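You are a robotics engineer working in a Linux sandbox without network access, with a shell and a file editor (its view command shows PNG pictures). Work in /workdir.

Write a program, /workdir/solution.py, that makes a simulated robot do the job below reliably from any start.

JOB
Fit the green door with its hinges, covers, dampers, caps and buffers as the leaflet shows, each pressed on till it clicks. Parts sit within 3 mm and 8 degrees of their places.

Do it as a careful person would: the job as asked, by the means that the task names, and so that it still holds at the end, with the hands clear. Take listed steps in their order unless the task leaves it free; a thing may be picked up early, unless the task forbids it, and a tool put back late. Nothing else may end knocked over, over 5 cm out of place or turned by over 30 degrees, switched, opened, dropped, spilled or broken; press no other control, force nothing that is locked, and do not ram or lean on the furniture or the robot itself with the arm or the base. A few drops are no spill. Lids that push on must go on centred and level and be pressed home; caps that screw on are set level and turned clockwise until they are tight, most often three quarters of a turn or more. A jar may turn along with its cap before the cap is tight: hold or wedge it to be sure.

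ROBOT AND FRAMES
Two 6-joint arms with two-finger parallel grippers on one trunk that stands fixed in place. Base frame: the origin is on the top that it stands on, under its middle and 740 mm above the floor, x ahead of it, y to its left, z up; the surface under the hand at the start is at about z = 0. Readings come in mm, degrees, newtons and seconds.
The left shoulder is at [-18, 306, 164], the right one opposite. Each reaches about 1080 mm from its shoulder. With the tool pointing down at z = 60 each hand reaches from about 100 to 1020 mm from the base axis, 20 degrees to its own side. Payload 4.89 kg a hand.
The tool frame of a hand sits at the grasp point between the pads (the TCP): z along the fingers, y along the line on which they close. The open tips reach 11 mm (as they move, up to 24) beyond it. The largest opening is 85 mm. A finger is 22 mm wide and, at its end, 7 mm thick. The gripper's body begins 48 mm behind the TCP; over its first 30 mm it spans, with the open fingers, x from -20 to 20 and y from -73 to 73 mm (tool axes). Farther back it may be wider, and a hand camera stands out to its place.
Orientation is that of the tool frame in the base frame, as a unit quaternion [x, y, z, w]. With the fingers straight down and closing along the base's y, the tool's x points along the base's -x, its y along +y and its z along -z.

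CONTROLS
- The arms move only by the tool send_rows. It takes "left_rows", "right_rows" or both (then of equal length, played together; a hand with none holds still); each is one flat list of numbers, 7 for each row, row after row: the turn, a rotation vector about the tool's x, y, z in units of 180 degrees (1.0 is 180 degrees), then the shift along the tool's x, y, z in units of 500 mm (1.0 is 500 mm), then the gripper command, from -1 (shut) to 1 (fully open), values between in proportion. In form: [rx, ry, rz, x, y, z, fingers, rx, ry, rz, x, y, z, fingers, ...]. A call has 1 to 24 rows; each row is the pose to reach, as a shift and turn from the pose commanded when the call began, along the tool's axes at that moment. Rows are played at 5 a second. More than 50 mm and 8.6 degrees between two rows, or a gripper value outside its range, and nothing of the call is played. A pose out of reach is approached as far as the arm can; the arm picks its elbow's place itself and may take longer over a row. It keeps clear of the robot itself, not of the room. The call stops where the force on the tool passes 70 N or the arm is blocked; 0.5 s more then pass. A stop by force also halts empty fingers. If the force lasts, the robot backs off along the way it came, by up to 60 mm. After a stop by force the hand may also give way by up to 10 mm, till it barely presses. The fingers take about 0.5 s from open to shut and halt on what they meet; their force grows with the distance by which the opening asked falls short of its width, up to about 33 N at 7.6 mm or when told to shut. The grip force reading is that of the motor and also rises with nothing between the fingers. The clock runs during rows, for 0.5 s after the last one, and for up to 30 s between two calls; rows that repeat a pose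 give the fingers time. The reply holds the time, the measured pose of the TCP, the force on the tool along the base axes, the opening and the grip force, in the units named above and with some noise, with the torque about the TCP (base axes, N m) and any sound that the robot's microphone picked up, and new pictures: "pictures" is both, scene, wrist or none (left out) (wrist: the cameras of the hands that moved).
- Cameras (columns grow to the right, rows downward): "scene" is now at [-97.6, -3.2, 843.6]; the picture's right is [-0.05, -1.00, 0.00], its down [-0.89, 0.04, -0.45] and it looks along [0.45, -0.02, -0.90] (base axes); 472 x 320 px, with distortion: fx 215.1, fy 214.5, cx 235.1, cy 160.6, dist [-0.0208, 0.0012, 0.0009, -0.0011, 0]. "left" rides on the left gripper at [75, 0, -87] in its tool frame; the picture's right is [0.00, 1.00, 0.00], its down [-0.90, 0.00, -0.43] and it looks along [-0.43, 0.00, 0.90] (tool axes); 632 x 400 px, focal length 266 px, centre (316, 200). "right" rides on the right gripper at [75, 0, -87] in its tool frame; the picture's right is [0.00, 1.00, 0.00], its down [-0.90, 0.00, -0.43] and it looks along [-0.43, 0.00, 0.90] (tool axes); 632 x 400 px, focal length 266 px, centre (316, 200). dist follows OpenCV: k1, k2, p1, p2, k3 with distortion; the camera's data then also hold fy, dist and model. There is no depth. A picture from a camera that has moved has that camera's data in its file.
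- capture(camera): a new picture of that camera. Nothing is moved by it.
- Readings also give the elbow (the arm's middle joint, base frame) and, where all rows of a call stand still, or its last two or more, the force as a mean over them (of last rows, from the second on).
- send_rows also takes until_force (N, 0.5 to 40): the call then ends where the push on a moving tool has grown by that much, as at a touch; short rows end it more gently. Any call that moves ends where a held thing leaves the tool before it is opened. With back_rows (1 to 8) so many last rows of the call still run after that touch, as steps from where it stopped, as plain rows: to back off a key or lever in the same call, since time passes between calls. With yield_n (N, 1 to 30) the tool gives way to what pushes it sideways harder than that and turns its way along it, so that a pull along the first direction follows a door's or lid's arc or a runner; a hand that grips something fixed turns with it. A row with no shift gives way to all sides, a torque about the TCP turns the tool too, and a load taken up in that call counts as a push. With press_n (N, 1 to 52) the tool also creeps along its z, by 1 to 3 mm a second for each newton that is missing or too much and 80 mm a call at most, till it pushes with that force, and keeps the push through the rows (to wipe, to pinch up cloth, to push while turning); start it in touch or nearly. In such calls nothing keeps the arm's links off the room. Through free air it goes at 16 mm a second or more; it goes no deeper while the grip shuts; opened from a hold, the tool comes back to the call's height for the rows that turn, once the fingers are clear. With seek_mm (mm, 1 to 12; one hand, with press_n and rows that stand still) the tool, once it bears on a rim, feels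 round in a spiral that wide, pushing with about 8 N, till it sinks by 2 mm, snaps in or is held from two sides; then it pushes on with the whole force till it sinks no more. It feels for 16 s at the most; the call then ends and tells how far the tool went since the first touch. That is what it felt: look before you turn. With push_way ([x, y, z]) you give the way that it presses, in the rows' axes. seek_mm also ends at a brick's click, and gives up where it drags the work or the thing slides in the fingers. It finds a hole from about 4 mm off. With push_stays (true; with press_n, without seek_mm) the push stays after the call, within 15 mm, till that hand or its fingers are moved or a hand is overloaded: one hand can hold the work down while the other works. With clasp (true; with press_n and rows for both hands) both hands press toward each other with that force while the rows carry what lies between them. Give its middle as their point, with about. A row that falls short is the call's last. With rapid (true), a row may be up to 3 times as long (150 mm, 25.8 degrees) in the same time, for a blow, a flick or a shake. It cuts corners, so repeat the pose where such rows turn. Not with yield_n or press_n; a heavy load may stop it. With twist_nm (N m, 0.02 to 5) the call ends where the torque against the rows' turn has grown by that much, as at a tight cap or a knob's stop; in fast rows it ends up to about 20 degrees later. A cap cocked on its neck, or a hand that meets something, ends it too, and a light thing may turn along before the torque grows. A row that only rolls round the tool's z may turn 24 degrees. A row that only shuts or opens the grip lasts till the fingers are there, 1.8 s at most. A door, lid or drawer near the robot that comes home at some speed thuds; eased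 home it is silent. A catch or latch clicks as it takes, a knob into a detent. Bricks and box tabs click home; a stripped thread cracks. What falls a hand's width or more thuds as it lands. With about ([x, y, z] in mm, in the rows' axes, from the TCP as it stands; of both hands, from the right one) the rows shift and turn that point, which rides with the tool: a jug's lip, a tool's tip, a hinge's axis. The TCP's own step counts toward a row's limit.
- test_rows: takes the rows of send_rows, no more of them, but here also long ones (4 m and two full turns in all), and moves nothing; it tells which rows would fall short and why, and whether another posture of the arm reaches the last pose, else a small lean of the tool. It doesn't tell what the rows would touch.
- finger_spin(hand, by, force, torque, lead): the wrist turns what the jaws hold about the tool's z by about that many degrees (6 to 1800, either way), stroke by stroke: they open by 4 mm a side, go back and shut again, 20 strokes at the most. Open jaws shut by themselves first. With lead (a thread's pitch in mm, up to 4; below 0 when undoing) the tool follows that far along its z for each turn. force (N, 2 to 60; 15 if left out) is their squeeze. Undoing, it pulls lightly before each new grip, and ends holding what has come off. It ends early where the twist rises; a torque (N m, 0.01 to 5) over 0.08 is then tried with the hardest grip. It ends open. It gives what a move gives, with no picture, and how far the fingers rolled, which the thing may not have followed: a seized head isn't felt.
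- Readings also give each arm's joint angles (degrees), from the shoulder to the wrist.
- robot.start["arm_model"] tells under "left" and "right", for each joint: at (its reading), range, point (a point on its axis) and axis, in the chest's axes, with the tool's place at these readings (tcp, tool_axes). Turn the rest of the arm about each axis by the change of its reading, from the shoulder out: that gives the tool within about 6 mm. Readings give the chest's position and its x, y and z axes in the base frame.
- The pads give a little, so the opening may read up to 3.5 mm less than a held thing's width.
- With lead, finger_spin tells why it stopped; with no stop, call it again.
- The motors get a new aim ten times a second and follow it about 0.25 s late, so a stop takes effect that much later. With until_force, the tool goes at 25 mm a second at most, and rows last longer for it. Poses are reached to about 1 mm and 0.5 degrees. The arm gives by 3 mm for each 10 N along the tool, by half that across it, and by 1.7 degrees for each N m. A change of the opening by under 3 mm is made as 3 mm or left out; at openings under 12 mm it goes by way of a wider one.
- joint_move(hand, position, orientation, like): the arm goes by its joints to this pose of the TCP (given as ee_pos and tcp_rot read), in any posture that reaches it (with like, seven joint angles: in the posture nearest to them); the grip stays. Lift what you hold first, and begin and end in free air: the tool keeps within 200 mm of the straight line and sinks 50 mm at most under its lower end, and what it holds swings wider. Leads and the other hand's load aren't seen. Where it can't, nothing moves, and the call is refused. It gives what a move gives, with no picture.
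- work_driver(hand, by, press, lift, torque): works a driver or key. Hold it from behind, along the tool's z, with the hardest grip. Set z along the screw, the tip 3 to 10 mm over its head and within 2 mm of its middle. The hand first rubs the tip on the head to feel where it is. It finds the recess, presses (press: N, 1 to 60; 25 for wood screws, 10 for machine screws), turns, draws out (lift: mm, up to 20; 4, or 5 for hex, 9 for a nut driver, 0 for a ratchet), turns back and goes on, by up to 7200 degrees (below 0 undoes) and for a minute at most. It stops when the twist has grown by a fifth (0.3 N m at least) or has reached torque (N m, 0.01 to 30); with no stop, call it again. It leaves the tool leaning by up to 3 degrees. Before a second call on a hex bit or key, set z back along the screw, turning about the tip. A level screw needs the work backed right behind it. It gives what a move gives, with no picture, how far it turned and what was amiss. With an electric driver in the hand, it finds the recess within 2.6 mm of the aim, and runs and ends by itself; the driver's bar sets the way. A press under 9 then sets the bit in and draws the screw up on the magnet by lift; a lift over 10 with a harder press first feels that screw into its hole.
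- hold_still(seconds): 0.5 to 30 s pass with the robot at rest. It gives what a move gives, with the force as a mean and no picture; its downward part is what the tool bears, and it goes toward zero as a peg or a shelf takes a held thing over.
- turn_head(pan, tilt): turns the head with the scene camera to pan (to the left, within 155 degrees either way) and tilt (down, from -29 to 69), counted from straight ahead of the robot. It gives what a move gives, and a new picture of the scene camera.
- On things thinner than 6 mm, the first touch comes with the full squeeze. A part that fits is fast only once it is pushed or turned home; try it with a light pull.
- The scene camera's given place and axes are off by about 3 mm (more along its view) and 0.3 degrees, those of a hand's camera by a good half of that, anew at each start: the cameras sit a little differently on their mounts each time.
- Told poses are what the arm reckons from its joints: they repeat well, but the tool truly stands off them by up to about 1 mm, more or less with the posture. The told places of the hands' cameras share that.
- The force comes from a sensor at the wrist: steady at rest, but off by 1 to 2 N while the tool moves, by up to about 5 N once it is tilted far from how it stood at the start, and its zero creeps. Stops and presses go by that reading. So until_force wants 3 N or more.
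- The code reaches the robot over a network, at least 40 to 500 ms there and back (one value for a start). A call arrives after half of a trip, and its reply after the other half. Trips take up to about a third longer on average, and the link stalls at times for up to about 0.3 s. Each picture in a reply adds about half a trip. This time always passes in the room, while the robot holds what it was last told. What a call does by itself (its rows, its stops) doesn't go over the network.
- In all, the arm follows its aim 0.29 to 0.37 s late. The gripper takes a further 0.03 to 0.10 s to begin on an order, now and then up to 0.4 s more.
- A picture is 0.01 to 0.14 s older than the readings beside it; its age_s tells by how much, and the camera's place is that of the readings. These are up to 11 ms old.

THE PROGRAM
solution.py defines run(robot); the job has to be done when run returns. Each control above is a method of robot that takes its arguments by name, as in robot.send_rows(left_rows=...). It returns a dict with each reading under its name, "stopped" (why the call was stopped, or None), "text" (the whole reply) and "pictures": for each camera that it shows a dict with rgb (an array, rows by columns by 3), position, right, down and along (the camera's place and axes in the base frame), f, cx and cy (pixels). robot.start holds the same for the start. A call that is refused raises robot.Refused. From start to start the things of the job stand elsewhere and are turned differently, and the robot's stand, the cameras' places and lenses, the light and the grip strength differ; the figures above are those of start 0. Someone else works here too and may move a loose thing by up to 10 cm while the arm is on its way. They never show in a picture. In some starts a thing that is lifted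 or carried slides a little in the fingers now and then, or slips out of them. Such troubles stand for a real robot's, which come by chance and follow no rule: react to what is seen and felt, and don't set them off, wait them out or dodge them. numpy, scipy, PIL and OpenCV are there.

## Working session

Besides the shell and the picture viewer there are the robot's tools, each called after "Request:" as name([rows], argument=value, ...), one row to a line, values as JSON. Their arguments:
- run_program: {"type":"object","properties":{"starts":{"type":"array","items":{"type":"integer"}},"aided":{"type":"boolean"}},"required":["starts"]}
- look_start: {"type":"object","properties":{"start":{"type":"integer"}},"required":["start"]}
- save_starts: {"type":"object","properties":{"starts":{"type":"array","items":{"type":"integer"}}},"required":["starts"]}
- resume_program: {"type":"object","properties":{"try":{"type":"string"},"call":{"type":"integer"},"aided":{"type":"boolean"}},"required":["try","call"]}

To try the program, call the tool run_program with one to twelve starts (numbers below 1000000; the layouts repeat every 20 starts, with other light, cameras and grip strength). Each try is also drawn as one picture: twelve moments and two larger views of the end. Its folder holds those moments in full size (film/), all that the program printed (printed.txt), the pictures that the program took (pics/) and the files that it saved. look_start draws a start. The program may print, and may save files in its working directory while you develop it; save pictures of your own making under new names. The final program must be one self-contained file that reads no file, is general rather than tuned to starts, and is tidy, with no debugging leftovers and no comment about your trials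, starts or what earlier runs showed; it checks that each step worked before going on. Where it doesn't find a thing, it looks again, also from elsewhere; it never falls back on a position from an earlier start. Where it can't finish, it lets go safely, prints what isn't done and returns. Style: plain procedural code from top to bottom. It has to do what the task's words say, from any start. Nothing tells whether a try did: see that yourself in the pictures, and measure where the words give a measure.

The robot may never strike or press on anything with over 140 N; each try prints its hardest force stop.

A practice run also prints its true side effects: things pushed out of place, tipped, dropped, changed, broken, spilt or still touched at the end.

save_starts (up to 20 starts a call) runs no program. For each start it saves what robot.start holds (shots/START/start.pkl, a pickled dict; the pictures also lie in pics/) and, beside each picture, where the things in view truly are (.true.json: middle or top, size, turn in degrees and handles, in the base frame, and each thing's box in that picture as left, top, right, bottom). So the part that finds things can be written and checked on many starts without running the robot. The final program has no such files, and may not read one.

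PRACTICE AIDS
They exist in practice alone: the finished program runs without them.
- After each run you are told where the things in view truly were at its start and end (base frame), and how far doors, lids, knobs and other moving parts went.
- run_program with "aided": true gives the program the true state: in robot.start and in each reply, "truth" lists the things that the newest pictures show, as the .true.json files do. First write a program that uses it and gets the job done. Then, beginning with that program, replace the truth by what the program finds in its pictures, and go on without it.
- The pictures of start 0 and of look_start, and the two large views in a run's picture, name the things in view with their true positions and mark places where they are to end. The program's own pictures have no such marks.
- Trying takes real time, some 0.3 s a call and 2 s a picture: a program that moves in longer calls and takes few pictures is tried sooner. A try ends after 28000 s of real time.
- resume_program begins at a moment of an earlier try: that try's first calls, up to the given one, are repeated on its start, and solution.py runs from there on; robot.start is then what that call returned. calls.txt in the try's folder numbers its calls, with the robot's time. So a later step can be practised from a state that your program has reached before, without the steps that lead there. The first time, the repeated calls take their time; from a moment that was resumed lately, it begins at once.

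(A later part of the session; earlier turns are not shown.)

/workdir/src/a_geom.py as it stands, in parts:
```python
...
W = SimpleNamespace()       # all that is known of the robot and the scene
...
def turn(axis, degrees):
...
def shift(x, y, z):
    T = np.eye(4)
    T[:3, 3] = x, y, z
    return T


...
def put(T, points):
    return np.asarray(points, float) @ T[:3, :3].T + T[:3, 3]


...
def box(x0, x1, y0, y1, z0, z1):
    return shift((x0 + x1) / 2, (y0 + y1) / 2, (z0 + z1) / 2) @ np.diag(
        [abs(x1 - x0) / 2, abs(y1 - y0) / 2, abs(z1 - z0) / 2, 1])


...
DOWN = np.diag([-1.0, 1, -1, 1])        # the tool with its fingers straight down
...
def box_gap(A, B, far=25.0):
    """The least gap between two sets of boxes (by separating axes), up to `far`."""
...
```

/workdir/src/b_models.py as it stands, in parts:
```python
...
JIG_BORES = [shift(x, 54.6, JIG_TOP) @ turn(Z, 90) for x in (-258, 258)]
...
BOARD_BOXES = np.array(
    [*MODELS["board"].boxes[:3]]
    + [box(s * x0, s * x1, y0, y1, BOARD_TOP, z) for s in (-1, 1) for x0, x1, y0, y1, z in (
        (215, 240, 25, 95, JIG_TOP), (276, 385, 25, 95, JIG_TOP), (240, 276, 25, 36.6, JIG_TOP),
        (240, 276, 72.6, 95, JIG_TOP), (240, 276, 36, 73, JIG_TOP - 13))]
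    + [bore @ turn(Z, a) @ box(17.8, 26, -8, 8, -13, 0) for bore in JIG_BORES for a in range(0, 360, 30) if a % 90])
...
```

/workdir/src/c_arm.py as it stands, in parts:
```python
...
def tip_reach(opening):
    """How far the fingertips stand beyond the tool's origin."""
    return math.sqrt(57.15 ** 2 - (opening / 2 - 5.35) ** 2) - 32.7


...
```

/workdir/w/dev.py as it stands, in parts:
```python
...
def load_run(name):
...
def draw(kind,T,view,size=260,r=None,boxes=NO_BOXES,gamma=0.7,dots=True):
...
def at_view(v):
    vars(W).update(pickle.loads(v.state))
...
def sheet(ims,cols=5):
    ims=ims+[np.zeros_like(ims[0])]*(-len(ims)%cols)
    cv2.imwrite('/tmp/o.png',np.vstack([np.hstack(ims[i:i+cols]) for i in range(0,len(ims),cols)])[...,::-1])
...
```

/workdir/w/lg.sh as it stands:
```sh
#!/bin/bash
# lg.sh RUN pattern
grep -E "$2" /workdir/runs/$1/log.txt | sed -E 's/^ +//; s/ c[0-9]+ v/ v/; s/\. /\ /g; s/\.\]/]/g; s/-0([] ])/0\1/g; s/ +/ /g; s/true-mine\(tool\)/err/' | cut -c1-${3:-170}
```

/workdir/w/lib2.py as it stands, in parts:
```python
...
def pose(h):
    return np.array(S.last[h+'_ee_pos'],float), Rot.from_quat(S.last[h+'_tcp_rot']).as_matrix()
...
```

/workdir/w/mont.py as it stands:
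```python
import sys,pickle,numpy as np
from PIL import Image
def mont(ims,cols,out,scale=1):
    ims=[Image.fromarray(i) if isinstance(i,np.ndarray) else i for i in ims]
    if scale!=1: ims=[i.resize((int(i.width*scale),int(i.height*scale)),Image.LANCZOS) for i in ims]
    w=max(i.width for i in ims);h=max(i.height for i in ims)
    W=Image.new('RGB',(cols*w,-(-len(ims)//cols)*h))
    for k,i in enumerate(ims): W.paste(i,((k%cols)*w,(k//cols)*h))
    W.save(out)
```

```bash
cd /workdir && cat src/b_models.py w/hooks.py
```

```text
# ---------------------------------------------------------------- shapes of the things

def solid(points, rounding=0.0):
    points = np.array(points, float)
    hull = ConvexHull(points)
    low, high = points.min(0), points.max(0)
    return SimpleNamespace(points=points, hull=hull, rounding=rounding,
                           planes=np.unique(hull.equations.round(5) + 0.0, axis=0),
                           box=box(low[X], high[X], low[Y], high[Y], low[Z], high[Z]))


def block(x0, x1, y0, y1, z0, z1, rounding=0.0):
    return solid(list(itertools.product((x0, x1), (y0, y1), (z0, z1))), rounding)


def circle(radius, count):
    a = np.arange(count) * 2 * np.pi / count
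    return radius * np.c_[np.cos(a), np.sin(a)]


def peg(x, y, z0, z1, radius, count=20, rounding=0.0):
    return solid([(x + a, y + b, z) for z in (z0, z1) for a, b in circle(radius, count)], rounding)


def prism(outline, half_width):
    return solid([(x, y, z) for x, z in outline for y in (-half_width, half_width)])


def disc(x, y, z, radius, count=12):
    """Outline of a round mark, as a polygon whose sides have their middles on the circle."""
    return np.c_[circle(radius / math.cos(math.pi / count), count) + (x, y), np.full(count, z)]


def within(solids, points):
    inside = np.zeros(len(points), bool)
    for s in solids:
        inside |= (points @ s.planes[:, :3].T + s.planes[:, 3]).max(1) < 0
    return inside


SHARP, SMOOTH, SPOT, RIM = 0, 1, 2, 3


def make_model(solids, spots=(), rims=(), step=1.5):
    """A shape with points along all edges that a camera may see; spots are dark, rims of any shade."""
    rows = []

    def along(a, b):
        count = max(1, round(norm(b - a) / step))
        return a + np.outer((np.arange(count) + 0.5) / count, b - a)

    for s in solids:
        for i, triangle in enumerate(s.hull.simplices):
            for k, j in enumerate(s.hull.neighbors[i]):
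                n1, n2 = s.hull.equations[i, :3], s.hull.equations[j, :3]
                if j < i or n1 @ n2 > 0.9999:
                    continue
                a, b = s.points[np.delete(triangle, k)]
                points = along(a, b)
                for p, q in ((n1, n2), (n2, n1)):
                    points = points[~within(solids, points + 0.2 * unit(p - q * (p @ q)) - 0.02 * q)]
                style = (SHARP, s.rounding) if n1 @ n2 < 0.8 else (SMOOTH, 0)
                rows += [np.r_[p, unit(b - a), n1, n2, style] for p in points]
    for outlines, style in ((spots, SPOT), (rims, RIM)):
        for outline in outlines:
            for a, b in zip(outline, np.roll(outline, -1, 0)):
                rows += [np.r_[p, unit(b - a), UP, UP, style, 0] for p in along(a, b)]
    rows = np.array(rows)
    points = np.concatenate([s.points for s in solids])
    middle = (points.min(0) + points.max(0)) / 2
    return SimpleNamespace(solids=solids, boxes=np.array([s.box for s in solids]), points=points, middle=middle,
                           radius=norm(points - middle, axis=1).max(), at=rows[:, :3], along=rows[:, 3:6],
                           n1=rows[:, 6:9], n2=rows[:, 9:12], style=rows[:, 12], rounding=rows[:, 13:])


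# The door and the board have their long sides along x. The door's origin is on its top, the board's on the
# table. A hinge's origin is the middle of its cup, level with the door's top; its arm runs along x.
DOOR_THICKNESS, BOARD_TOP, STRIP_TOP, JIG_TOP = 19.0, 9.0, 15.0, 25.0
CUPS = [shift(x, 72.5, 0) @ turn(Z, 90) for x in (-115, 115)]
BUFFER_HOLES = [shift(x, -73, 0) for x in (-158, 158)]
JIG_BORES = [shift(x, 54.6, JIG_TOP) @ turn(Z, 90) for x in (-258, 258)]
HINGE_DOTS = [(-6, -24, 2, 2.85), (-6, 24, 2, 2.85), (60, 0, 22, 3.95), (74, 0, 22, 2.9)]
HINGE_SLOT = np.array([(25, -4, 22), (43, -4, 22), (43, 4, 22), (25, 4, 22.0)])

MODELS = {
    "door": make_model(
        [block(-180, 180, -95, 95, -DOOR_THICKNESS, 0)],
        [disc(*put(cup, (-6, y, 0)), 4) for cup in CUPS for y in (-24, 24)]
        + [disc(*hole[:3, 3], 4) for hole in BUFFER_HOLES],
        [disc(*cup[:3, 3], 17.6, 32) for cup in CUPS], step=6),
    "board": make_model(
        [block(-400, 400, -150, 150, 0, BOARD_TOP)]
        + [block(s * 100, s * 140, -125, 55, BOARD_TOP, STRIP_TOP) for s in (-1, 1)]
        + [block(s * 215, s * 385, 25, 95, BOARD_TOP, JIG_TOP) for s in (-1, 1)],
        [disc(*put(bore, (-6, y, 0)), 4) for bore in JIG_BORES for y in (-24, 24)]
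        + [disc(x, 55, JIG_TOP, 4) for x in (-353, 353)],
        [disc(*bore[:3, 3], 17.8, 24) for bore in JIG_BORES], step=8),
    "hinge": make_model(
        [block(-18, 1, -31, 31, 0, 2), block(17, 83, -8, 8, 8, 22, 0.7), peg(0, 0, -11, 0, 17.2, 24),
         peg(-6, -24, -9, 0, 3.8, 12), peg(-6, 24, -9, 0, 3.8, 12),
         prism([(4.5, 1), (4.5, 7), (7, 12.5), (11, 17), (17, 19.5), (17, 1)], 7.2),
         prism([(17, 1), (26, 1), (29.5, 8), (17, 8)], 7.2)],
        [disc(*dot) for dot in HINGE_DOTS] + [HINGE_SLOT], step=2),
    "cover": make_model(
        [block(-11.5, 11.5, -34.5, 34.5, -2, 4, 1.7),
         block(-11.5, 11.5, -34.5, -31.5, -4, -2), block(-11.5, 11.5, 31.5, 34.5, -4, -2)]),
    "damper": make_model(
        [block(-14, 14, -11.5, 11.5, -1.5, 10.5, 1.7),
         block(-14, 14, -11.5, -8.5, -10.5, -1.5), block(-14, 14, 8.5, 11.5, -10.5, -1.5),
         solid([(x, a, 4.5 + b) for x in (-25, -14) for a, b in circle(3.5, 16)], 1.0)]),
    "cap": make_model(
        [block(-15, 15, -11.2, 11.2, 3, 6, 0.6), block(-15, 15, -11.2, -8.4, -6, 3), block(-15, 15, 8.4, 11.2, -6, 3)]),
    "buffer": make_model([peg(0, 0, -0.9, 9, 6.85, 36, 1.8), peg(0, 0, -9, -0.9, 3.8, 24, 1.5)], step=1),
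}

# What stands round the board, in the board's axes.
LEAFLET = shift(0, 163, 0) @ turn(X, -28.7) @ box(-212, 212, 0, 10, 0, 305)
SURROUNDINGS = np.array([
    box(-700, 1500, -450, 400, -100, 0),        # table
    LEAFLET, box(-212, 212, 260, 400, 0, 170),  # leaflet and its stand
    box(-700, 1500, 365, 600, 0, 1200),         # wall behind
    box(-800, -590, -1200, 400, 0, 1200),       # wall to the left
    box(-700, 1500, 105, 400, 620, 1200), box(-700, 1500, 240, 400, 480, 620),      # shelf and its brackets
    box(545, 1500, -340, 400, 0, 60), box(680, 1500, -340, 400, 0, 170),            # the next bench
    box(620, 1500, 85, 400, 0, 130), box(620, 1500, 150, 400, 0, 275),              # and its leaflet
])
HEAD_POST = np.array([box(-50, 50, -50, 50, 0, 70), box(-110, 80, -30, 30, 65, 110),
                      shift(-2, 0, 100) @ turn(Y, -9) @ box(-26, 26, -26, 26, 0, 700),
                      box(-220, -40, -90, 90, 740, 950)])


# The board with the wide bores of its jigs left open.
BOARD_BOXES = np.array(
    [*MODELS["board"].boxes[:3]]
    + [box(s * x0, s * x1, y0, y1, BOARD_TOP, z) for s in (-1, 1) for x0, x1, y0, y1, z in (
        (215, 240, 25, 95, JIG_TOP), (276, 385, 25, 95, JIG_TOP), (240, 276, 25, 36.6, JIG_TOP),
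        (240, 276, 72.6, 95, JIG_TOP), (240, 276, 36, 73, JIG_TOP - 13))]
    + [bore @ turn(Z, a) @ box(17.8, 26, -8, 8, -13, 0) for bore in JIG_BORES for a in range(0, 360, 30) if a % 90])

# Where each kind of part belongs on the door.
SEATS = {
    "hinge": CUPS,
    "cover": [cup @ shift(-8.5, 0, 4.3) for cup in CUPS],
    "damper": [cup @ shift(33.9, 0, 23.5) for cup in CUPS],
    "cap": [cup @ shift(65.9, 0, 18.5) for cup in CUPS],
    "buffer": BUFFER_HOLES,
}


def assembly(middle=MODELS["door"].middle, radius=np.inf):
    """The door and the parts that are fast on it, as one shape, with its edges within a radius of a point."""
    pieces = [(MODELS["door"], np.eye(4))] + [(MODELS[p.kind], p.seat) for p in W.parts if p.seat is not None]
    points = np.concatenate([put(T, m.at) for m, T in pieces])
    near = norm(points - middle, axis=1) < radius
    whole = SimpleNamespace(middle=middle, at=points[near])
    whole.solids = [SimpleNamespace(planes=s.planes @ inv(T)) for m, T in pieces for s in m.solids]
    for name in "along", "n1", "n2":
        setattr(whole, name, np.concatenate([getattr(m, name) @ T[:3, :3].T for m, T in pieces])[near])
    for name in "style", "rounding":
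        setattr(whole, name, np.concatenate([getattr(m, name) for m, _ in pieces])[near])
    return whole


def free_seats(kind):
    taken = [p.seat[:3, 3] for p in W.parts if p.kind == kind and p.seat is not None]
    return [seat for seat in SEATS[kind] if all(norm(seat[:3, 3] - point) > 20 for point in taken)]


def fixed_boxes():
    return np.concatenate([W.board @ SURROUNDINGS, HEAD_POST, W.board @ BOARD_BOXES])


def part_boxes(parts):
    return np.concatenate([NO_BOXES] + [p.pose @ MODELS[p.kind].boxes for p in parts if p.pose is not None])


def scene_boxes(without=None):
    """Boxes round all that stands on or by the table, but for the part named."""
    door = NO_BOXES if W.door is None else W.door @ MODELS["door"].boxes
    return np.concatenate([fixed_boxes(), door, part_boxes(p for p in W.parts if p is not without)])
# ---------------------------------------------------------------- dev hooks
import pickle, time, traceback, base64
DEV = SimpleNamespace(views=[], tag="", log=[], t0=time.time(), calls=0, resume=None)
class Counting:
    def __init__(s, robot): s._r = robot; s.start = robot.start; s.Refused = robot.Refused
    def __getattr__(s, name):
        def call(**k):
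            r = getattr(s._r, name)(**k)
            DEV.calls += 1
            st = r.get("stopped")
            if st and "has grown" not in st and "changed by as much" not in st and "touch" not in st or k.get("seek_mm"):
                print(f"  <c{DEV.calls}> {st} | {r['text'][:260] if k.get('seek_mm') else ''}".replace("\n", " "))
            if r.get("heard") and r["heard"] != "snap": print(f"  <c{DEV.calls}> heard {r['heard']}")
            DEV.reply = r
            return r
        return call
_take_view = take_view
def take_view(camera):
    view = _take_view(camera)
    d = {k: v for k, v in vars(view).items() if k not in ("image", "rgb")}
    d.update(png=cv2.imencode(".png", view.rgb)[1], tag=DEV.tag, truth=DEV.reply.get("truth"), time=W.reading["time_s"],
             opening=opening(camera) if camera in HANDS else None, state=pickle.dumps(dev_state()))
    view.number = len(DEV.views)
    DEV.views.append(d)
    return view
def dev_state():
    s = {k: v for k, v in vars(W).items() if k not in ("robot", "reading")}
    s["reading"] = {k: v for k, v in W.reading.items() if k not in ("pictures", "text", "truth", "arm_model")}
    return s
def dev_save():
    pickle.dump({"views": DEV.views, "log": DEV.log, "state": dev_state()}, open("dev.pkl", "wb"))
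_run, _begin = run, begin
def begin(robot):
    return _begin(robot if isinstance(robot, Counting) else Counting(robot))
def run(robot):
    import builtins, io
    np.set_printoptions(precision=2, suppress=True, linewidth=170)
    log, short = open("log.txt", "w"), []
    def both(*a):
        text = " ".join(map(str, a)); log.write(text + "\n"); log.flush()
        if not text.startswith(" "): builtins.print(text[:1500])
    globals()["print"] = both
    try:
        if DEV.resume:
            vars(W).update(pickle.loads(base64.b64decode(DEV.resume))); W.robot = Counting(robot); note(robot.start)
            DEV.calls = DEV.first
            (globals().get("experiment") or fit_parts)()
            print("left:", [part.kind for part in W.parts if part.seat is None])
        else:
            (globals().get("experiment") or _run)(robot)
    except Exception:
        print(traceback.format_exc())
    dev_save()
    print("dev: sim", W.reading["time_s"], "real", round(time.time() - DEV.t0), "cpu", round(time.process_time()), "views", len(DEV.views))
def _brief(v):
    if isinstance(v, np.ndarray) and v.shape == (4, 4):
        return f"{v[:3, 3].round(1)}{Rotation.from_matrix(v[:3, :3]).as_euler('ZYX', degrees=True).round(1)}".replace("  ", " ").replace("[ ", "[").replace(" ]", "]")
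    if isinstance(v, (float, np.floating)): return f"{v:.2f}"
    if isinstance(v, tuple): return "(" + ", ".join(map(_brief, v)) + ")"
    return str(v) if isinstance(v, (str, bool, int, np.bool_, type(None))) else "."
def trace(name, before=None, after=None):
    f = globals()[name]
    def g(*a, **k):
        b = before(*a, **k) if before else None
        r = f(*a, **k)
        if after is not False:
            print(f"  [{W.reading['time_s']:.0f} c{DEV.calls} v{len(DEV.views)-1}] {name} {after(r, b, *a, **k) if after else _brief(r)}")
        return r
    globals()[name] = g
def _stop(s): return f"{s.hand[0]} w{s.width:.0f}/{s.gape:.0f} t{angle((s.pose @ s.grasp)[:3, 2], -UP):.0f} at {s.grasp[:3, 3].round(0)} room {s.cost:.0f}" + (f" lift {s.lift:.0f}" if s.lift > .1 else "")
def _plan(r, b, part, goals):
    what = part.kind + (" to seat" if goals and goals[0][1] is not None else " ASIDE")
    if r is None: return f"{what} NONE cpu {time.process_time() - b:.0f}"
    return f"{what} c{r.cost:.0f} {_stop(r.pick)} -> {_stop(r.place)} {r.place.pose[:2, 3].round()}{' HANDOVER' * (r.meeting is not None)} cpu {time.process_time() - b:.0f}"
def _checkpoint(part):
    DEV.tag = part.kind
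    DEV.log.append(("state", DEV.calls, pickle.dumps(dev_state())))
    print(f" == {part.kind} c{DEV.calls} t{W.reading['time_s']:.0f} setbacks {part.setbacks}")
    if time.time() - DEV.t0 > 2600: raise RuntimeError("dev time limit")
trace("work_on", _checkpoint, False)
trace("plan_carry", lambda *a, **k: time.process_time(), _plan)
trace("plan_leave", None, lambda r, b, *a: r and _stop(r))
trace("track_door", lambda *a: W.door, lambda r, b, v, seat=None: f"{r:.2f} d{_brief(inv(b @ (np.eye(4) if seat is None else seat)) @ W.door @ (np.eye(4) if seat is None else seat))}")
trace("check_hand", lambda h, *v: W.load[h].in_hand, lambda r, b, h, v, *w: f"{r:.2f}{'x2' * len(w)} o{opening(h)} d{_brief(inv(b) @ W.load[h].in_hand)}{_true(v, W.load[h])}")
trace("inspect", lambda p, *a: p.pose, lambda r, b, p, *a: f"{p.kind} {r[0].camera[0]} {_brief(p.pose)} moved {differs(p.kind, b, p.pose):.1f} m{refine(p, p.pose, r)[1]:.2f}")
trace("shove", None, lambda r, b, p: f"{p.hand} {_brief(p.start)} moved {r.round()} of {(p.end - p.start)[:3, 3].round()}")
trace("come_down", None, lambda r, b, h, *a: f"{h[0]} short {r:.1f}")
trace("feel_in", lambda h, w: tool_pose(h), lambda r, b, h, w: f"moved {(tool_pose(h) - b)[:3, 3].round(1)}")
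trace("press", lambda h, k, z, height: (height(), W.clicks), lambda r, b, h, k, z, height: f"{b[0]:.1f}->{height():.1f} f{(force(h) - z).round(0)} clicks {W.clicks - b[1]}")
trace("close_on", None, lambda r, b, p, pose, stop: f"o{opening(stop.hand)} f{force(stop.hand).round(0)}")
trace("hold_door", None, lambda r, b, *a: f"{W.holder and (put(inv(W.door), put(tool_pose(W.holder), (0, 0, tip_reach(0)))).round(1), force(W.holder).round(0))}".replace("array", ""))
trace("calibrate", None, lambda r, b, v: f"{r:.2f} door {_brief(W.door)} rise {W.rise[2, 3]:.1f}")
trace("search_door", None, lambda r, b: _brief(W.door))
trace("search_part", None, lambda r, b, p: _brief(p.pose))
trace("take_stock", None, lambda r, b, v: " ".join(f"{p.kind[:3]}{None if p.pose is None else middle_of(p).round()}" for p in W.parts) + f" gains {W.gains['left']} {W.gains['right']}")
trace("confirm", None, lambda r, b, p, seat, c: f"{p.kind} DONE clicked {c}")
def _short(r, b, hand, poses, **o):
    q = W.balked[hand][-1] if W.balked[hand] else None
    e = hand_balls(opening(hand), W.load[hand])
    keep, W.balked[hand] = W.balked[hand], []
    g = arm_gap(hand, posture(hand), e, scene_boxes(), standing_balls(OTHER[hand])); W.balked[hand] = keep
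    return f"{hand} at {posture(hand).round()} gap {g:.0f} goal {None if q is None else q.round()} other {posture(OTHER[hand]).round()}"
_play = play
def play(hand, poses, **o):
    r = _play(hand, poses, **o)
    if r == "it fell short": print(f"  <c{DEV.calls}> SHORT", _short(r, None, hand, poses))
    return r
def _true(view, part):
    if not DEV.reply.get("truth"): return ""
    mine = put(view.tool @ part.in_hand, MODELS[part.kind].middle)
    c = min((np.array(o["centre"], float) for o in DEV.reply["truth"] if "centre" in o), key=lambda c: norm(c - mine))
    return f" true-mine(tool) {((c - mine) @ view.tool[:3, :3]).round(1)}"
```

```bash
cd /workdir && sed -n 1,330p src/c_arm.py
```

```text
# ---------------------------------------------------------------- the arms

# The left arm; the right one is its mirror image.
SHOULDER = np.array([60.0, 420, 164])
UPPER_ARM, FOREARM, SIDE_STEP, WRIST, TOOL = 425.0, 392.0, 134.0, 100.0, 242.0
JOINT_LOW = np.array([-100.0, -75, 12, -20, 22, -171])
JOINT_HIGH = np.array([150.0, 105, 157, 265, 158, 171])
MIRROR = np.diag([1.0, -1, 1, 1])
FULL_OPEN = 85.0

# Balls round each link: their middles in the link's frame, and their radii.
LINK_BALLS = [
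    [(0, 0, -150, 88), (0, 0, -100, 77), (0, 0, -50, 77), (0, 0, 5, 77)] + [(0, -s, 0, 77) for s in (50, 100, 155)],
    [(0, -138, z, 62 if z < 100 else 52) for z in range(50, 400, 45)]
    + [(0, -s, UPPER_ARM, 58) for s in (7, 55, 105, 150)],
    [(0, -7, z, 42) for z in range(70, 380, 38)] + [(0, -s, FOREARM, 43) for s in (-15, 20, 60, 100)],
    [(x, 0, 0, 43) for x in (-12, 25, 65, 105)],
    [(0, 0, z, 42) for z in (-262, -225, -195, -165, -140, -118)],
]
RADII = np.array([ball[3] for link in LINK_BALLS for ball in link], float)
LINK_OF = np.array([i for i, link in enumerate(LINK_BALLS) for _ in link])


def tip_reach(opening):
    """How far the fingertips stand beyond the tool's origin."""
    return math.sqrt(57.15 ** 2 - (opening / 2 - 5.35) ** 2) - 32.7


def gripper_boxes(opening):
    half, tip = opening / 2, tip_reach(opening)

    def link(y0, z0, y1, z1, thickness, width):
        length = math.hypot(y1 - y0, z1 - z0)
        return shift(0, y0, z0) @ turn(X, math.degrees(math.atan2(y0 - y1, z1 - z0))) @ box(
            -width / 2, width / 2, -thickness / 2, thickness / 2, -5, length + 5)

    elbow = np.interp(opening, (0, 23, 50, 85), (54, 58, 61, 63)), np.interp(opening, (0, 85), (-62, -85))
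    finger = np.array([
        box(-11, 11, half, half + 6.5, tip - 38, tip), box(-10.5, 10.5, half + 6.5, half + 13, tip - 38, tip - 6),
        box(-14, 14, half + 1, half + 31, tip - 52, tip - 38),
        link(half + 25, tip - 47, *elbow, 14, 26), link(half + 7.5, tip - 48, 13, -80, 12, 39)])
    body = [box(-16, 16, -42, 42, -102, -47), box(-36, 36, -36, 36, -156, -102), box(-57, -30, -18, 18, -119, -81),
            box(61, 96, -16, 16, -114, -82), box(36, 66, -8, 8, -126, -102)]
    return np.concatenate([finger, turn(Z, 180) @ finger, body])


def hand_balls(opening, load=None):
    """Balls round the gripper and the part that it carries, in the tool's frame."""
    half, tip = opening / 2, tip_reach(opening)
    balls = [(0, 0, -75, 36), (78, 0, -98, 26), (48, 0, -114, 16), (-43, 0, -100, 28)]
    for side in (-1, 1):
        balls += [(0, side * 48, -70, 27), (0, side * (half + 17), tip - 48, 24),
                  (0, side * (half + 6), tip - 24, 15), (0, side * (half + 4), tip - 7, 14)]
    if load is not None:
        m = MODELS[load.kind]
        cells = np.floor((m.at - m.middle) / 24 + 0.5)
        for cell in np.unique(cells, axis=0):
            points = m.at[(cells == cell).all(1)]
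            middle = (points.min(0) + points.max(0)) / 2
            balls.append((*put(load.in_hand, middle), norm(points - middle, axis=1).max()))
    return np.array(balls)


def link_frames(hand, q):
    q = np.asarray(q, float)
    base = shift(*SHOULDER) @ turn(Z, -q[..., 0])
    upper = base @ turn(Y, q[..., 1])
    fore = upper @ shift(0, 0, UPPER_ARM) @ turn(Y, q[..., 2])
    wrist = fore @ shift(0, -SIDE_STEP, FOREARM) @ turn(Y, -q[..., 3])
    tool = wrist @ shift(WRIST, 0, 0) @ turn(X, q[..., 4] - 90) @ turn(Z, q[..., 5]) @ DOWN @ shift(0, 0, TOOL)
    frames = [base, upper, fore, wrist, tool]
    return frames if hand == "left" else [MIRROR @ f for f in frames[:4]] + [MIRROR @ tool @ MIRROR]


def solve_arm(hand, T, limits=True):
    """The joint angles for a tool pose, or None."""
    if hand == "right":
        T = MIRROR @ T @ MIRROR
    wrist = T[:3, 3] - TOOL * T[:3, Z] - SHOULDER
    out = math.hypot(wrist[X], wrist[Y])
    if out < SIDE_STEP + (30 if limits else 0):
        return None
    swing = -math.degrees(math.atan2(wrist[Y], wrist[X]) + math.asin(SIDE_STEP / out))
    M = turn(Z, swing) @ T @ DOWN
    pitch = math.atan2(M[0, 2], M[2, 2])
    x = math.sqrt(out ** 2 - SIDE_STEP ** 2) - WRIST * math.cos(pitch)
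    z = wrist[Z] + WRIST * math.sin(pitch)
    c = (x * x + z * z - UPPER_ARM ** 2 - FOREARM ** 2) / (2 * UPPER_ARM * FOREARM)
    if abs(c) > 1:
        return None
    elbow = math.acos(c)
    lift = math.atan2(x, z) - math.atan2(FOREARM * math.sin(elbow), UPPER_ARM + FOREARM * c)
    q = np.r_[swing, np.degrees([lift, elbow, lift + elbow - pitch, math.acos(np.clip(M[1, 2], -1, 1)),
                                 math.atan2(M[1, 0], M[1, 1])])]
    if q[0] < JOINT_LOW[0] - 30:
        q[0] += 360
    return q if not limits or ((q > JOINT_LOW) & (q < JOINT_HIGH)).all() else None


def arm_balls(hand, q, extra):
    """Middles and radii of the balls round an arm and its hand, for one or many postures."""
    frames = link_frames(hand, q)
    local = [np.array(link, float) for link in LINK_BALLS] + [extra]
    middles = [b[:, :3] @ f[..., :3, :3].swapaxes(-1, -2) + f[..., None, :3, 3]
               for b, f in zip(local, frames + frames[-1:])]
    return np.concatenate(middles, -2), np.r_[RADII, extra[:, 3]]


def ball_gap(a, ra, b, rb):
    squares = (a * a).sum(-1)[..., None] + (b * b).sum(-1)[..., None, :] - 2 * a @ b.swapaxes(-1, -2)
    return (np.sqrt(np.maximum(squares, 0)) - ra[:, None] - rb).min((-1, -2))


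def arm_gap(hand, q, extra, boxes, other=None, hand_too=True):
    """The least gap of an arm from the boxes, itself, the other arm's balls and postures that it has balked at."""
    middles, radii = arm_balls(hand, q, extra)
    link = np.r_[LINK_OF, np.full(len(extra), 5)]
    moving = (link > 0) & ((link < 5) | hand_too)
    gap = (point_gaps(middles[..., moving, :], boxes).min(-1) - radii[moving]).min(-1)
    for near, far in ((link <= 1, link >= 3), (link == 2, link == 5)):
        gap = np.minimum(gap, ball_gap(middles[..., near, :], radii[near], middles[..., far, :], radii[far]))
    if other is not None:
        gap = np.minimum(gap, ball_gap(middles, radii, *other) - 8)
    for balked in W.balked[hand]:
        gap = np.minimum(gap, 2 * np.abs(q - balked).max(-1))
    return gap


def tool_pose(hand):
    T = shift(*W.reading[hand + "_ee_pos"])
    T[:3, :3] = Rotation.from_quat(W.reading[hand + "_tcp_rot"]).as_matrix()
    return T


def posture(hand):
    q = solve_arm(hand, tool_pose(hand), limits=False)
    read = np.delete(W.reading[hand + "_joint angles"], 2)
    return read if q is None or np.abs(q - read).max() > 5 else q


def opening(hand):
    return W.reading[hand + "_opening"]


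def force(hand):
    return np.array(W.reading[hand + "_contact_force"], float)


def standing_balls(hand):
    return arm_balls(hand, posture(hand), hand_balls(opening(hand), W.load[hand]))


@functools.cache
def base_balls(hand, count=4):
    """The part of an arm that stays where it is, however the arm moves; with more balls, its shoulder at rest too."""
    middles, radii = arm_balls(hand, RESTS[6], hand_balls(0))
    return middles[:count], radii[:count]


# ---------------------------------------------------------------- moving

def note(reading):
    W.reading = {**W.reading, "heard": None, **reading}
    W.clicks += str(reading.get("heard")).count("snap") + str(reading.get("heard")).count("click")
    return W.reading


def check_grip(hand):
    """Notice when a part is no longer between the fingers."""
    part = W.load[hand]
    if part is not None and opening(hand) < min(W.width[hand] - 4, 5):
        part.near, part.in_hand, W.load[hand] = tool_pose(hand)[:3, 3], None, None
        raise Setback(f"the {part.kind} has slipped from the fingers")


def play(hand, poses, **options):
    """Send the poses as rows. Tells why the hand was stopped, if it was."""
    poses = list(poses)
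    while poses:
        back, rows, last, give = inv(tool_pose(hand)), [], None, 0.4 * norm(force(hand))
        while poses and len(rows) < 24 * 7:
            step = back @ poses[0]
            vector = rotation_vector(step)
            if rows and norm(vector) > 150:
                break
            rows += [*vector / 180, *step[:3, 3] / 500, W.grip[hand] / FULL_OPEN * 2 - 1]
            last = poses.pop(0)
        stopped = note(W.robot.send_rows(**{hand + "_rows": [float(v) for v in rows]}, **options))["stopped"]
        check_grip(hand)
        if not stopped and "press_n" not in options and apart(tool_pose(hand), last)[0] > 10 + give:
            W.balked[hand] += [q for q in [solve_arm(hand, (poses or [last])[-1])] if q is not None]
            stopped = "it fell short"
        if stopped:
            return stopped
    return None


def line(start, goal, step=30.0):
    distance, degrees = apart(start, goal)
    count = max(1, math.ceil(distance / step), math.ceil(degrees / 7))
    vector, way = rotation_vector(inv(start) @ goal), goal[:3, 3] - start[:3, 3]
    return [shift(*way * k / count) @ start @ spin(vector * k / count) for k in range(1, count + 1)]


def slide(hand, goal, step=30.0, rest=0, **options):
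    """Move the tool in a straight line."""
    return play(hand, line(tool_pose(hand), goal, step) + [goal] * rest, **options)


def settle(hand, goal, tolerance=0.3):
    """Take out what is left of the error at a pose."""
    for _ in range(3):
        distance, degrees = apart(tool_pose(hand), goal)
        if distance < tolerance and degrees < 0.4:
            return
        slide(hand, goal, rest=1)


def set_fingers(hand, width, rows=2):
    W.grip[hand] = min(max(width, 0.0), FULL_OPEN)
    play(hand, [tool_pose(hand)] * rows)


def between(a, b, step=3.0):
    count = max(1, math.ceil(np.abs((b - a) * (1.5, 1.5, 1.3, 1, 1, 0.5)).max() / step))
    return a + np.outer(np.arange(1, count + 1) / count, b - a)


def find_path(hand, start, goal, extra, boxes, other):
    """Postures with free straight ways between them: direct, over the top, or by two random trees."""
    ends = arm_gap(hand, np.array([start, goal]), extra, boxes, other)
    end_tips = link_frames(hand, np.array([start, goal]))[-1][:, :3, 3]

    def free(a, b):
        q = between(a, b)
        from_ends = norm(link_frames(hand, q)[-1][:, None, :3, 3] - end_tips, axis=2)
        wanted = np.minimum(14, (ends - 2 + 0.12 * from_ends).min(1))
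        return (arm_gap(hand, q, extra, boxes, other) > wanted).all()

    def shortened(path):
        short = [path[0]]
        while len(path) > 1:
            k = next((k for k in range(len(path) - 1, 1, -1) if free(path[0], path[k])), 1)
            short.append(path[k])
            path = path[k:]
        return short

    for rise in (0, 30, 70, 130, 200):
        high = [solve_arm(hand, shift(0, 0, rise) @ link_frames(hand, q)[-1]) for q in (start, goal)]
        path = [start, *(q for q in high if rise and q is not None), goal]
        if all(free(a, b) for a, b in zip(path, path[1:])):
            return shortened(path)
    low = np.maximum(np.minimum(start, goal) - (50, 45, 45, 60, 45, 40), JOINT_LOW)
    high = np.minimum(np.maximum(start, goal) + (50, 20, 40, 60, 45, 40), JOINT_HIGH)
    trees = [[[start]], [[goal]]]
    for k in range(1500):
        aim = W.random.uniform(low, high)
        for tree in trees[k % 2], trees[1 - k % 2]:
            branch = min(tree, key=lambda b: norm(b[-1] - aim))
            if tree is trees[k % 2]:
                aim = branch[-1] + (aim - branch[-1]) * min(1, W.random.uniform(8, 45) / norm(aim - branch[-1]))
            if not free(branch[-1], aim):
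                break
            tree.append(branch + [aim])
        else:
            return shortened(trees[0][-1] + trees[1][-1][-2::-1])
    return None


def travel(hand, goal, width=None):
    """Bring an arm to a posture through free air; the other arm makes way unless it holds the door."""
    width = W.grip[hand] if width is None else width
    extra = hand_balls(opening(hand), W.load[hand])
    if W.load[hand] is None:
        extra = np.concatenate([extra, hand_balls(width)[4:]])
    boxes = scene_boxes()
    if arm_gap(hand, goal, extra[:1], boxes, hand_too=False) < 0:
        raise Setback(f"there is no room for the {hand} arm")
    make_way(OTHER[hand], arm_balls(hand, goal, extra), 65)
    if ball_gap(*arm_balls(hand, goal, extra), *standing_balls(OTHER[hand])) < 4 and W.holder is None:
        W.balked[hand].append(goal)
        raise Setback(f"the {OTHER[hand]} arm can't get out of the way")
    path = find_path(hand, posture(hand), goal, extra, boxes, standing_balls(OTHER[hand]))
    if path is None and W.holder is None:
        alone = find_path(hand, posture(hand), goal, extra, boxes, base_balls(OTHER[hand]))
        if alone is not None:
            way = np.concatenate([between(a, b, 12) for a, b in zip(alone, alone[1:])])
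            middles, radii = arm_balls(hand, way, extra)
            make_way(OTHER[hand], (middles.reshape(-1, 3), np.tile(radii, len(way))))
            path = find_path(hand, posture(hand), goal, extra, boxes, standing_balls(OTHER[hand]))
    if path is None:
        raise Setback(f"the {hand} arm finds no free way")
    W.grip[hand] = width
    follow(hand, path)


def follow(hand, path):
    poses = []
    for a, b in zip(path, path[1:]):
        for step in (8, 6, 4.5, 3.5, 2.5, 1.5, 0.8):
            piece = link_frames(hand, np.vstack([a, between(a, b, step)]))[-1]
            moves = inv(piece[:-1]) @ piece[1:]
            if norm(moves[:, :3, 3], axis=1).max() < 45 and norm(rotation_vector(moves), axis=1).max() < 8:
                break
        poses += list(piece[1:])
    stopped = play(hand, poses)
    if stopped:
        raise Setback(f"the {hand} arm did not get where it was sent: {stopped}")


RESTS = [np.array([swing, lift, elbow, lift + elbow, 90, 0.0])
         for swing in (-25, -10, 10, 35, 60, 100, 135) for lift, elbow in ((-5, 110), (-25, 120), (-40, 135))]


def make_way(hand, balls, room=30):
    """Put an idle arm to rest where it is clear of these balls."""
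    if hand == W.holder or ball_gap(*standing_balls(hand), *balls) > room - 8:
        return
    start, boxes, other = posture(hand), scene_boxes(), standing_balls(OTHER[hand])
    extra = hand_balls(opening(hand), W.load[hand])
    rests = np.array([np.r_[rest[:5], start[5]] for rest in RESTS]).clip(JOINT_LOW, JOINT_HIGH)
    gaps = ball_gap(*arm_balls(hand, rests, extra), *balls)
    costs = np.abs(rests - start).max(1) + 20 * np.maximum(room - gaps, 0) + 0.4 * np.maximum(150 - gaps, 0)
    usable = (arm_gap(hand, rests, extra, boxes, other) > 14) & (gaps > ball_gap(*standing_balls(hand), *balls) + 3)
    for rest in rests[usable][np.argsort(costs[usable])][:4]:
        path = find_path(hand, start, rest, extra, boxes, other)
        if path is not None:
            return follow(hand, path)
```

```bash
cd /workdir && cat w/dev.py w/sub.py w/t9.py resume.sh && w/lg.sh 016_start3 "buffer|close_on|come_down|Setback" 200 | tail -40
```

```text
import sys,pickle,json,time,glob,os
sys.path.insert(0,'/workdir/w')
SRC=sorted(glob.glob('/workdir/src/[a-z]_*.py'))
for f in SRC: exec(compile(open(f).read(),f,'exec'))
from mont import mont
np.set_printoptions(precision=2,suppress=True,linewidth=170)
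def truth(s):
    out={}
    for f in glob.glob(f'/workdir/shots/{s%20}/pics/*.true.json'):
        for o in json.load(open(f))['things']: out[(o['name'],tuple(o['centre']))]=o
    return list(out.values())
def load_start(s):
    return begin(SimpleNamespace(start=pickle.load(open(f'/workdir/shots/{s}/start.pkl','rb'))))
def load_run(name):
    d=pickle.load(open(f'/workdir/runs/{name}/dev.pkl','rb'))
    s=int(name.split('start')[1])
    if not hasattr(W,'camera'): load_start(s%20)
    for k,v in d['state'].items(): setattr(W,k,v)
    views=[]
    for i,x in enumerate(d['views']):
        v=SimpleNamespace(**x); v.rgb=cv2.imdecode(x['png'],1); v.image=cv2.GaussianBlur(v.rgb.astype(np.float32),(0,0),0.6); v.number=i; views.append(v)
    return views,d['log']
def draw(kind,T,view,size=260,r=None,boxes=NO_BOXES,gamma=0.7,dots=True):
    m=MODELS[kind]; e=edges_seen(m,T,view,boxes)
    uv=project(view,put(T,m.points))[0]
    c=(uv.min(0)+uv.max(0))/2; r=r or (uv.max(0)-uv.min(0)).max()/2+10; sc=size/(2*r)
    A=np.array([[sc,0,size/2-c[0]*sc],[0,sc,size/2-c[1]*sc]])
    im=cv2.warpAffine(view.rgb,A,(size,size),flags=cv2.INTER_CUBIC)
    im=(255*(im/255.)**gamma).astype(np.uint8)
    if dots and len(e[0]):
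        for p in project(view,put(T,e[1]))[0]@A[:,:2].T+A[:,2]: cv2.circle(im,(int(round(p[0])),int(round(p[1]))),1,(255,0,255),-1)
    return im
def at_view(v):
    vars(W).update(pickle.loads(v.state))
def draw2(kind,T,view,size=310,boxes=NO_BOXES,gamma=0.6):
    m=MODELS[kind]; e=edges_seen(m,T,view,boxes)
    uv=project(view,put(T,m.points))[0]
    c=(uv.min(0)+uv.max(0))/2; r=(uv.max(0)-uv.min(0)).max()/2+10; sc=size/(2*r)
    A=np.array([[sc,0,size/2-c[0]*sc],[0,sc,size/2-c[1]*sc]])
    im=(255*(cv2.warpAffine(view.rgb,A,(size,size),flags=cv2.INTER_CUBIC)/255.)**gamma).astype(np.uint8)
    if len(e[0]):
        off,clear,_,_=edge_offsets(m,T,view,e,1.5); g=clear*np.exp(-0.5*(off/0.7)**2)
        for p,x in zip(project(view,put(T,e[1]))[0]@A[:,:2].T+A[:,2],g): cv2.circle(im,(int(round(p[0])),int(round(p[1]))),1,(0,0,255) if x>0.6 else (255,255,0) if x>0.3 else (255,0,0),-1)
    return im
def sheet(ims,cols=5):
    ims=ims+[np.zeros_like(ims[0])]*(-len(ims)%cols)
    cv2.imwrite('/tmp/o.png',np.vstack([np.hstack(ims[i:i+cols]) for i in range(0,len(ims),cols)])[...,::-1])
def inhand(v,check=True):
    at_view(v); p=W.load[v.camera]
    if check: check_hand(v.camera,v)
    return draw2(p.kind,v.tool@p.in_hand,SimpleNamespace(**{**vars(v),'boxes':v.bare}))
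def inspected(views,n,kind):
    at_view(views[n]); v=views[n]
    p=min((p for p in W.parts if p.kind==kind and p.pose is not None and p.seat is None),key=lambda p:norm(project(v,p.pose[:3,3])[0]-v.centre))
    globals()['look_round']=lambda *a: views[n-1:n+1]
    inspect(p); return [draw2(kind,p.pose,x,boxes=blinds(p)) for x in views[n-1:n+1]]
def sub(path, old, new, count=1):
    path='/workdir/'+path
    s=open(path).read()
    assert old in s, (path, old)
    open(path,'w').write(s.replace(old,new,count))
def between(path, a, b, new):
    path='/workdir/'+path
    s=open(path).read(); i=s.index(a); j=s.index(b,i) if b else len(s)
    open(path,'w').write(s[:i]+new+s[j:])
exec(open('/workdir/w/dev.py').read())
def brief(s): return f"{s.hand[0]}w{s.width:.0f}t{angle((s.pose@s.grasp)[:3,2],-UP):.0f}"+(f"L{s.lift:.0f}" if s.lift>.1 else "")
def load_state(s):
    load_start(s); st=pickle.load(open(f'/workdir/w/state{s}.pkl','rb')); old=st.pop('parts')
    for k in ('board','door','mount','camera','rise'): setattr(W,k,st[k])
    for p,o in zip(W.parts,old):
        p.pose=o.pose
        if p.kind=='buffer': p.pose=min((p.pose@turn(Z,a) for a in range(0,360)),key=lambda T:T[2,0])
if __name__=='__main__' and sys.argv[0].endswith('t9.py'):
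  for s in map(int,sys.argv[1:]):
    load_state(s); print('--',s,[p.kind for p in W.parts if p.kind!='hinge' and box_gap(part_boxes([p]),work_boxes())<12])
    for kind in KINDS:
        for p in [p for p in W.parts if p.kind==kind]:
            t=time.time()
            pl=plan_carry(p,seat_goals(kind))
            if pl is None:
                site=make_site(kind,p.pose,scene_boxes(p),PICK_GAPES,False); n=[len(good_stops([site],h,3)) for h in HANDS]
                t1=time.time()-t
                pl=plan_carry(p,rest_goals(p,p.pose,True))
                print('\n  ',kind,middle_of(p).round(),'NONE',n,round(t1),'aside:',pl and (round(pl.cost),brief(pl.pick),brief(pl.place),pl.place.pose[:3,3].round()),round(time.time()-t))
                seat=free_seats(kind)[0]
            else:
                print(f" {kind[:3]} c{pl.cost:.0f} {brief(pl.pick)}{'>' if pl.meeting is None else '=H='}{brief(pl.place)} {time.time()-t:.0f}s",end=';',flush=True)
                seat=pl.place.seat
            p.seat=seat; p.pose=W.door@seat
    print()
#!/bin/bash
# resume.sh RUN CALL [experiment.py]
cd /workdir
python3 - "$1" "$2" <<'P'
import pickle,sys,base64
d=pickle.load(open(f'runs/{sys.argv[1]}/dev.pkl','rb'))
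s=[e for e in d['log'] if e[0]=='state' and e[1]==int(sys.argv[2])][-1]
open('w/resume.py','w').write(f'DEV.resume={base64.b64encode(s[2])!r}\nDEV.first={s[1]}\n')
P
./build.sh dev w/resume.py $3
[804 v98] inspect buffer r [411.8 -166.3 18.8][-120.3 90 180] moved 7.2 m0.60
[804 v98] plan_carry buffer to seat NONE cpu 1
[804 v98] plan_carry buffer ASIDE NONE cpu 5
Setback: the fingers can't get at a buffer.
== buffer c471 t804 setbacks 4
[814 v100] inspect buffer r [412 -166.2 18.8][-120.4 90 180] moved 0.3 m0.59
[814 v100] plan_carry buffer to seat NONE cpu 1
[814 v100] plan_carry buffer ASIDE NONE cpu 4
Setback: the fingers can't get at a buffer.
== buffer c475 t814 setbacks 6
[824 v102] inspect buffer r [411.9 -166.3 18.8][-120.9 90 -180] moved 0.3 m0.64
[824 v102] plan_carry buffer to seat NONE cpu 1
[824 v102] plan_carry buffer ASIDE NONE cpu 4
Setback: the fingers can't get at a buffer.
== buffer c479 t824 setbacks 8
[834 v104] inspect buffer r [411.7 -166.6 18.8][-120.6 90 -180] moved 0.3 m0.62
[834 v104] plan_carry buffer to seat NONE cpu 1
[834 v104] plan_carry buffer ASIDE NONE cpu 4
Setback: the fingers can't get at a buffer.
== buffer c483 t834 setbacks 10
[845 v106] inspect buffer r [411.7 -166.6 18.8][-121.6 90 -180] moved 0.2 m0.70
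[845 v106] plan_carry buffer to seat NONE cpu 1
[845 v106] plan_carry buffer ASIDE NONE cpu 4
Setback: the fingers can't get at a buffer.
== buffer c487 t845 setbacks 12
[856 v108] inspect buffer r [411.6 -166.7 18.8][-121 90 180] moved 0.2 m0.71
[856 v108] plan_carry buffer to seat NONE cpu 1
[856 v108] plan_carry buffer ASIDE NONE cpu 5
Setback: the fingers can't get at a buffer.
== buffer c491 t856 setbacks 14
[867 v110] inspect buffer r [411.8 -166.6 18.8][-120.4 90 -180] moved 0.3 m0.62
[867 v110] plan_carry buffer to seat NONE cpu 1
[867 v110] plan_carry buffer ASIDE NONE cpu 4
Setback: the fingers can't get at a buffer.
== buffer c495 t867 setbacks 16
[876 v112] inspect buffer r [411.8 -166.5 18.8][-120.7 90 -180] moved 0.2 m0.62
[876 v112] plan_carry buffer to seat NONE cpu 1
[876 v112] plan_carry buffer ASIDE NONE cpu 4
Setback: the fingers can't get at a buffer.
Not fitted: buffer.
```

```bash
cd /workdir && cat src/a_geom.py | sed -n 60,147p; cat > /tmp/p1.py <<'E'
exec(open('/workdir/w/dev.py').read())
B=JIG_BORES[0]
def depth(gape,tilt,yaw,dx,fing):
    R = turn(Z, yaw) @ turn(Y, tilt) @ DOWN
    low = min(([x, 0, tip_reach(gape)] for x in (-11, 11)), key=lambda c: put(R, c)[Z]) if tilt else [0, 0, tip_reach(gape)]
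    sign = np.sign(low[0]) * R[0, 0] if tilt else 0
    T = shift(*B[:3, 3]) @ shift(-dx * sign, 0, 0) @ R @ shift(*-np.array(low))
    for d in np.arange(0,14,.1):
        if box_gap(shift(0,0,-d)@T@fing(gape),BOARD_BOXES,3)<0: break
    return d
def thin(t6,th,w):
    def f(o):
        half,tip=o/2,tip_reach(o)
        a=np.array([box(-11,11,half,half+6.5,tip-38,tip),box(-w,w,half+6.5,half+th,tip-38,tip-t6)])
        return np.concatenate([a,turn(Z,180)@a])
    return f
for g,t,dx,m in (0,0,0,13.1),(11,0,0,8.05),(13,0,0,6.05),(15,0,0,.5),(16,15,-7,4.85),(17,30,-4,7.65),(19,30,-4,6.85),(17,45,0,6.95),(20,45,0,6.75),(23,45,0,1.95):
    print(g,t,m,[round(depth(g,t,0,dx,f),1) for f in (gripper_boxes,thin(6,13,7.5),thin(8,13,7.5),thin(6,12,10.5),thin(8,13,10.5))])
E
python3 /tmp/p1.py; w/lg.sh 016_start3 "buffer|close_on|come_down|Setback" 200 | grep -B1 -A8 "ASIDE c" | tail -32
```

```text
def put(T, points):
    return np.asarray(points, float) @ T[:3, :3].T + T[:3, 3]


def unit(v):
    return v / (norm(v, axis=-1, keepdims=True) + 1e-12)


def angle(a, b):
    return math.degrees(math.acos(np.clip(unit(np.asarray(a, float)) @ unit(np.asarray(b, float)), -1, 1)))


def heading(T):
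    return math.degrees(math.atan2(T[1, 0], T[0, 0]))


def apart(A, B):
    """Distance and angle between two poses."""
    return norm(A[:3, 3] - B[:3, 3]), norm(rotation_vector(inv(A) @ B))


def box(x0, x1, y0, y1, z0, z1):
    return shift((x0 + x1) / 2, (y0 + y1) / 2, (z0 + z1) / 2) @ np.diag(
        [abs(x1 - x0) / 2, abs(y1 - y0) / 2, abs(z1 - z0) / 2, 1])


CUBE = np.array(list(itertools.product((-1.0, 1.0), repeat=3)))
NO_BOXES = np.zeros((0, 4, 4))
DOWN = np.diag([-1.0, 1, -1, 1])        # the tool with its fingers straight down
UP = np.array([0.0, 0, 1])


def corners(boxes):
    return CUBE @ boxes[..., :3, :3].swapaxes(-1, -2) + boxes[..., None, :3, 3]


def point_gaps(points, boxes):
    """Distance of each point from each box, negative inside."""
    half = norm(boxes[:, :3, :3], axis=1)
    axes = (boxes[:, :3, :3] / half[:, None]).transpose(1, 0, 2)
    local = (points @ axes.reshape(3, -1)).reshape(points.shape[:-1] + half.shape)
    out = np.abs(local - np.einsum("mi,imj->mj", boxes[:, :3, 3], axes)) - half
    over = np.maximum(out, 0)
    return np.sqrt(np.einsum("...i,...i", over, over)) + np.minimum(out.max(-1), 0)


def box_gap(A, B, far=25.0):
    """The least gap between two sets of boxes (by separating axes), up to `far`."""
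    if not len(A) or not len(B):
        return far
    radius = norm(A[:, :3, :3], axis=(1, 2))
    i, j = np.nonzero(point_gaps(A[:, :3, 3], B) < radius[:, None] + far)
    if not len(i):
        return far
    a, b = A[i, :3, :3], B[j, :3, :3]
    ea, eb = a.swapaxes(1, 2), b.swapaxes(1, 2)
    axes = unit(np.concatenate([ea, eb, np.cross(ea[:, :, None], eb[:, None]).reshape(-1, 9, 3)], 1))
    gap = (np.abs(axes @ (A[i, :3, 3:] - B[j, :3, 3:]))[..., 0]
           - np.abs(axes @ a).sum(2) - np.abs(axes @ b).sum(2))
    return min(far, np.where(norm(axes, axis=2) > 0.99, gap, -np.inf).max(1).min())


def crossings(starts, ways, boxes):
    """After what multiple of its way each ray enters each box and leaves it."""
    back = inv(boxes)
    start = starts @ back[:, :3, :3].swapaxes(1, 2) + back[:, None, :3, 3]
    way = ways @ back[:, :3, :3].swapaxes(1, 2) + 1e-12
    a, b = (-1 - start) / way, (1 - start) / way
    return np.minimum(a, b).max(2), np.maximum(a, b).min(2)


def clearances(points, boxes):
    """How high each point is over the boxes below it; it may seem to be sunk into one a little."""
    enter, leave = crossings(points, -UP[None], boxes)
    return np.where((enter < leave) & (enter > -4), enter, 99).min(0)


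def behind_boxes(points, eye, boxes):
    """Which of the points are hidden from the eye by one of the boxes."""
    if not len(boxes) or not len(points):
        return np.zeros(len(points), bool)
    middle = points.mean(0)
    line = eye + np.linspace(0, 1, 12)[:, None] * (middle - eye)
    slack = norm(points - middle, axis=1).max() + norm(middle - eye) / 20
    enter, leave = crossings(eye[None], points - eye, boxes[point_gaps(line, boxes).min(0) < slack])
    return (np.maximum(enter, 0) < np.minimum(leave, 1)).any(0)
0 0 13.1 [np.float64(13.1), np.float64(13.1), np.float64(13.1), np.float64(13.1), np.float64(13.1)]
11 0 8.05 [np.float64(6.1), np.float64(6.1), np.float64(8.1), np.float64(6.1), np.float64(8.1)]
13 0 6.05 [np.float64(6.1), np.float64(6.1), np.float64(8.1), np.float64(6.1), np.float64(8.1)]
15 0 0.5 [np.float64(6.1), np.float64(6.1), np.float64(8.1), np.float64(6.1), np.float64(8.1)]
16 15 4.85 [np.float64(4.7), np.float64(4.7), np.float64(4.7), np.float64(4.7), np.float64(4.7)]
17 30 7.65 [np.float64(5.5), np.float64(7.0), np.float64(7.6), np.float64(5.5), np.float64(7.2)]
19 30 6.85 [np.float64(5.5), np.float64(6.6), np.float64(6.6), np.float64(5.5), np.float64(6.6)]
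17 45 6.95 [np.float64(4.6), np.float64(6.8), np.float64(8.2), np.float64(4.6), np.float64(6.1)]
20 45 6.75 [np.float64(4.6), np.float64(6.8), np.float64(7.1), np.float64(4.6), np.float64(6.1)]
23 45 1.95 [np.float64(4.5), np.float64(4.5), np.float64(4.5), np.float64(4.5), np.float64(4.5)]
[776 v95] plan_carry buffer to seat NONE cpu 1
[776 v95] plan_carry buffer ASIDE c167 r w13/17 t30 at [-28 0 5] room 33 -> r w13/25 t30 at [-28 0 5] room 0 [ 320 -176] cpu 4
[793 v96] come_down r short -0.1
Setback: the fingers did not shut rightly on the buffer.
== buffer c467 t799 setbacks 2
[804 v98] inspect buffer r [411.8 -166.3 18.8][-120.3 90 180] moved 7.2 m0.60
[804 v98] plan_carry buffer to seat NONE cpu 1
[804 v98] plan_carry buffer ASIDE NONE cpu 5
Setback: the fingers can't get at a buffer.
== buffer c471 t804 setbacks 4
```

```bash
cd /workdir && cat > /tmp/p2.py <<'E'
exec(open('/workdir/w/dev.py').read())
views,log=load_run('016_start3')
for n in 96,98:
    at_view(views[n+1] if n==98 else views[n]); 
    B=W.board@JIG_BORES[1]
    p=[p for p in W.parts if p.kind=='buffer' and p.seat is None][0]
    L=inv(p.pose)@B
    print('bore centre in buffer frame',L[:3,3].round(1), 'up', L[:3,2].round(2))
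    t=[o for o in views[n].truth if 'buffer' in o['name'] or 'jig' in o['name'] or 'block' in o['name']]
    print([(o['name'],o.get('centre'),o.get('top')) for o in t], B[:3,3].round(1), p.pose[:3,3].round(1))
ims=[]
for n in 94,95,96,98:
    at_view(views[n]); p=[p for p in W.parts if p.kind=='buffer' and p.seat is None][0]
    ims.append(draw('buffer',p.pose,views[n],size=300,r=50,dots=False))
sheet(ims,4)
E
python3 /tmp/p2.py
```

```text
bore centre in buffer frame [-6.2  0.1  1.2] up [-1.  0.  0.]
[('door buffer', [259.0, 247.0, 34.0], None), ('door buffer', [419.0, -169.0, 19.0], None)] [ 418.4 -168.2   25. ] [ 418.  -169.4   18.8]
bore centre in buffer frame [-6.2 -6.7  1.7] up [-1.  0. -0.]
[('door buffer', [259.0, 247.0, 34.0], None), ('door buffer', [413.0, -166.0, 19.0], None)] [ 418.4 -168.2   25. ] [ 411.8 -166.3   18.8]
```

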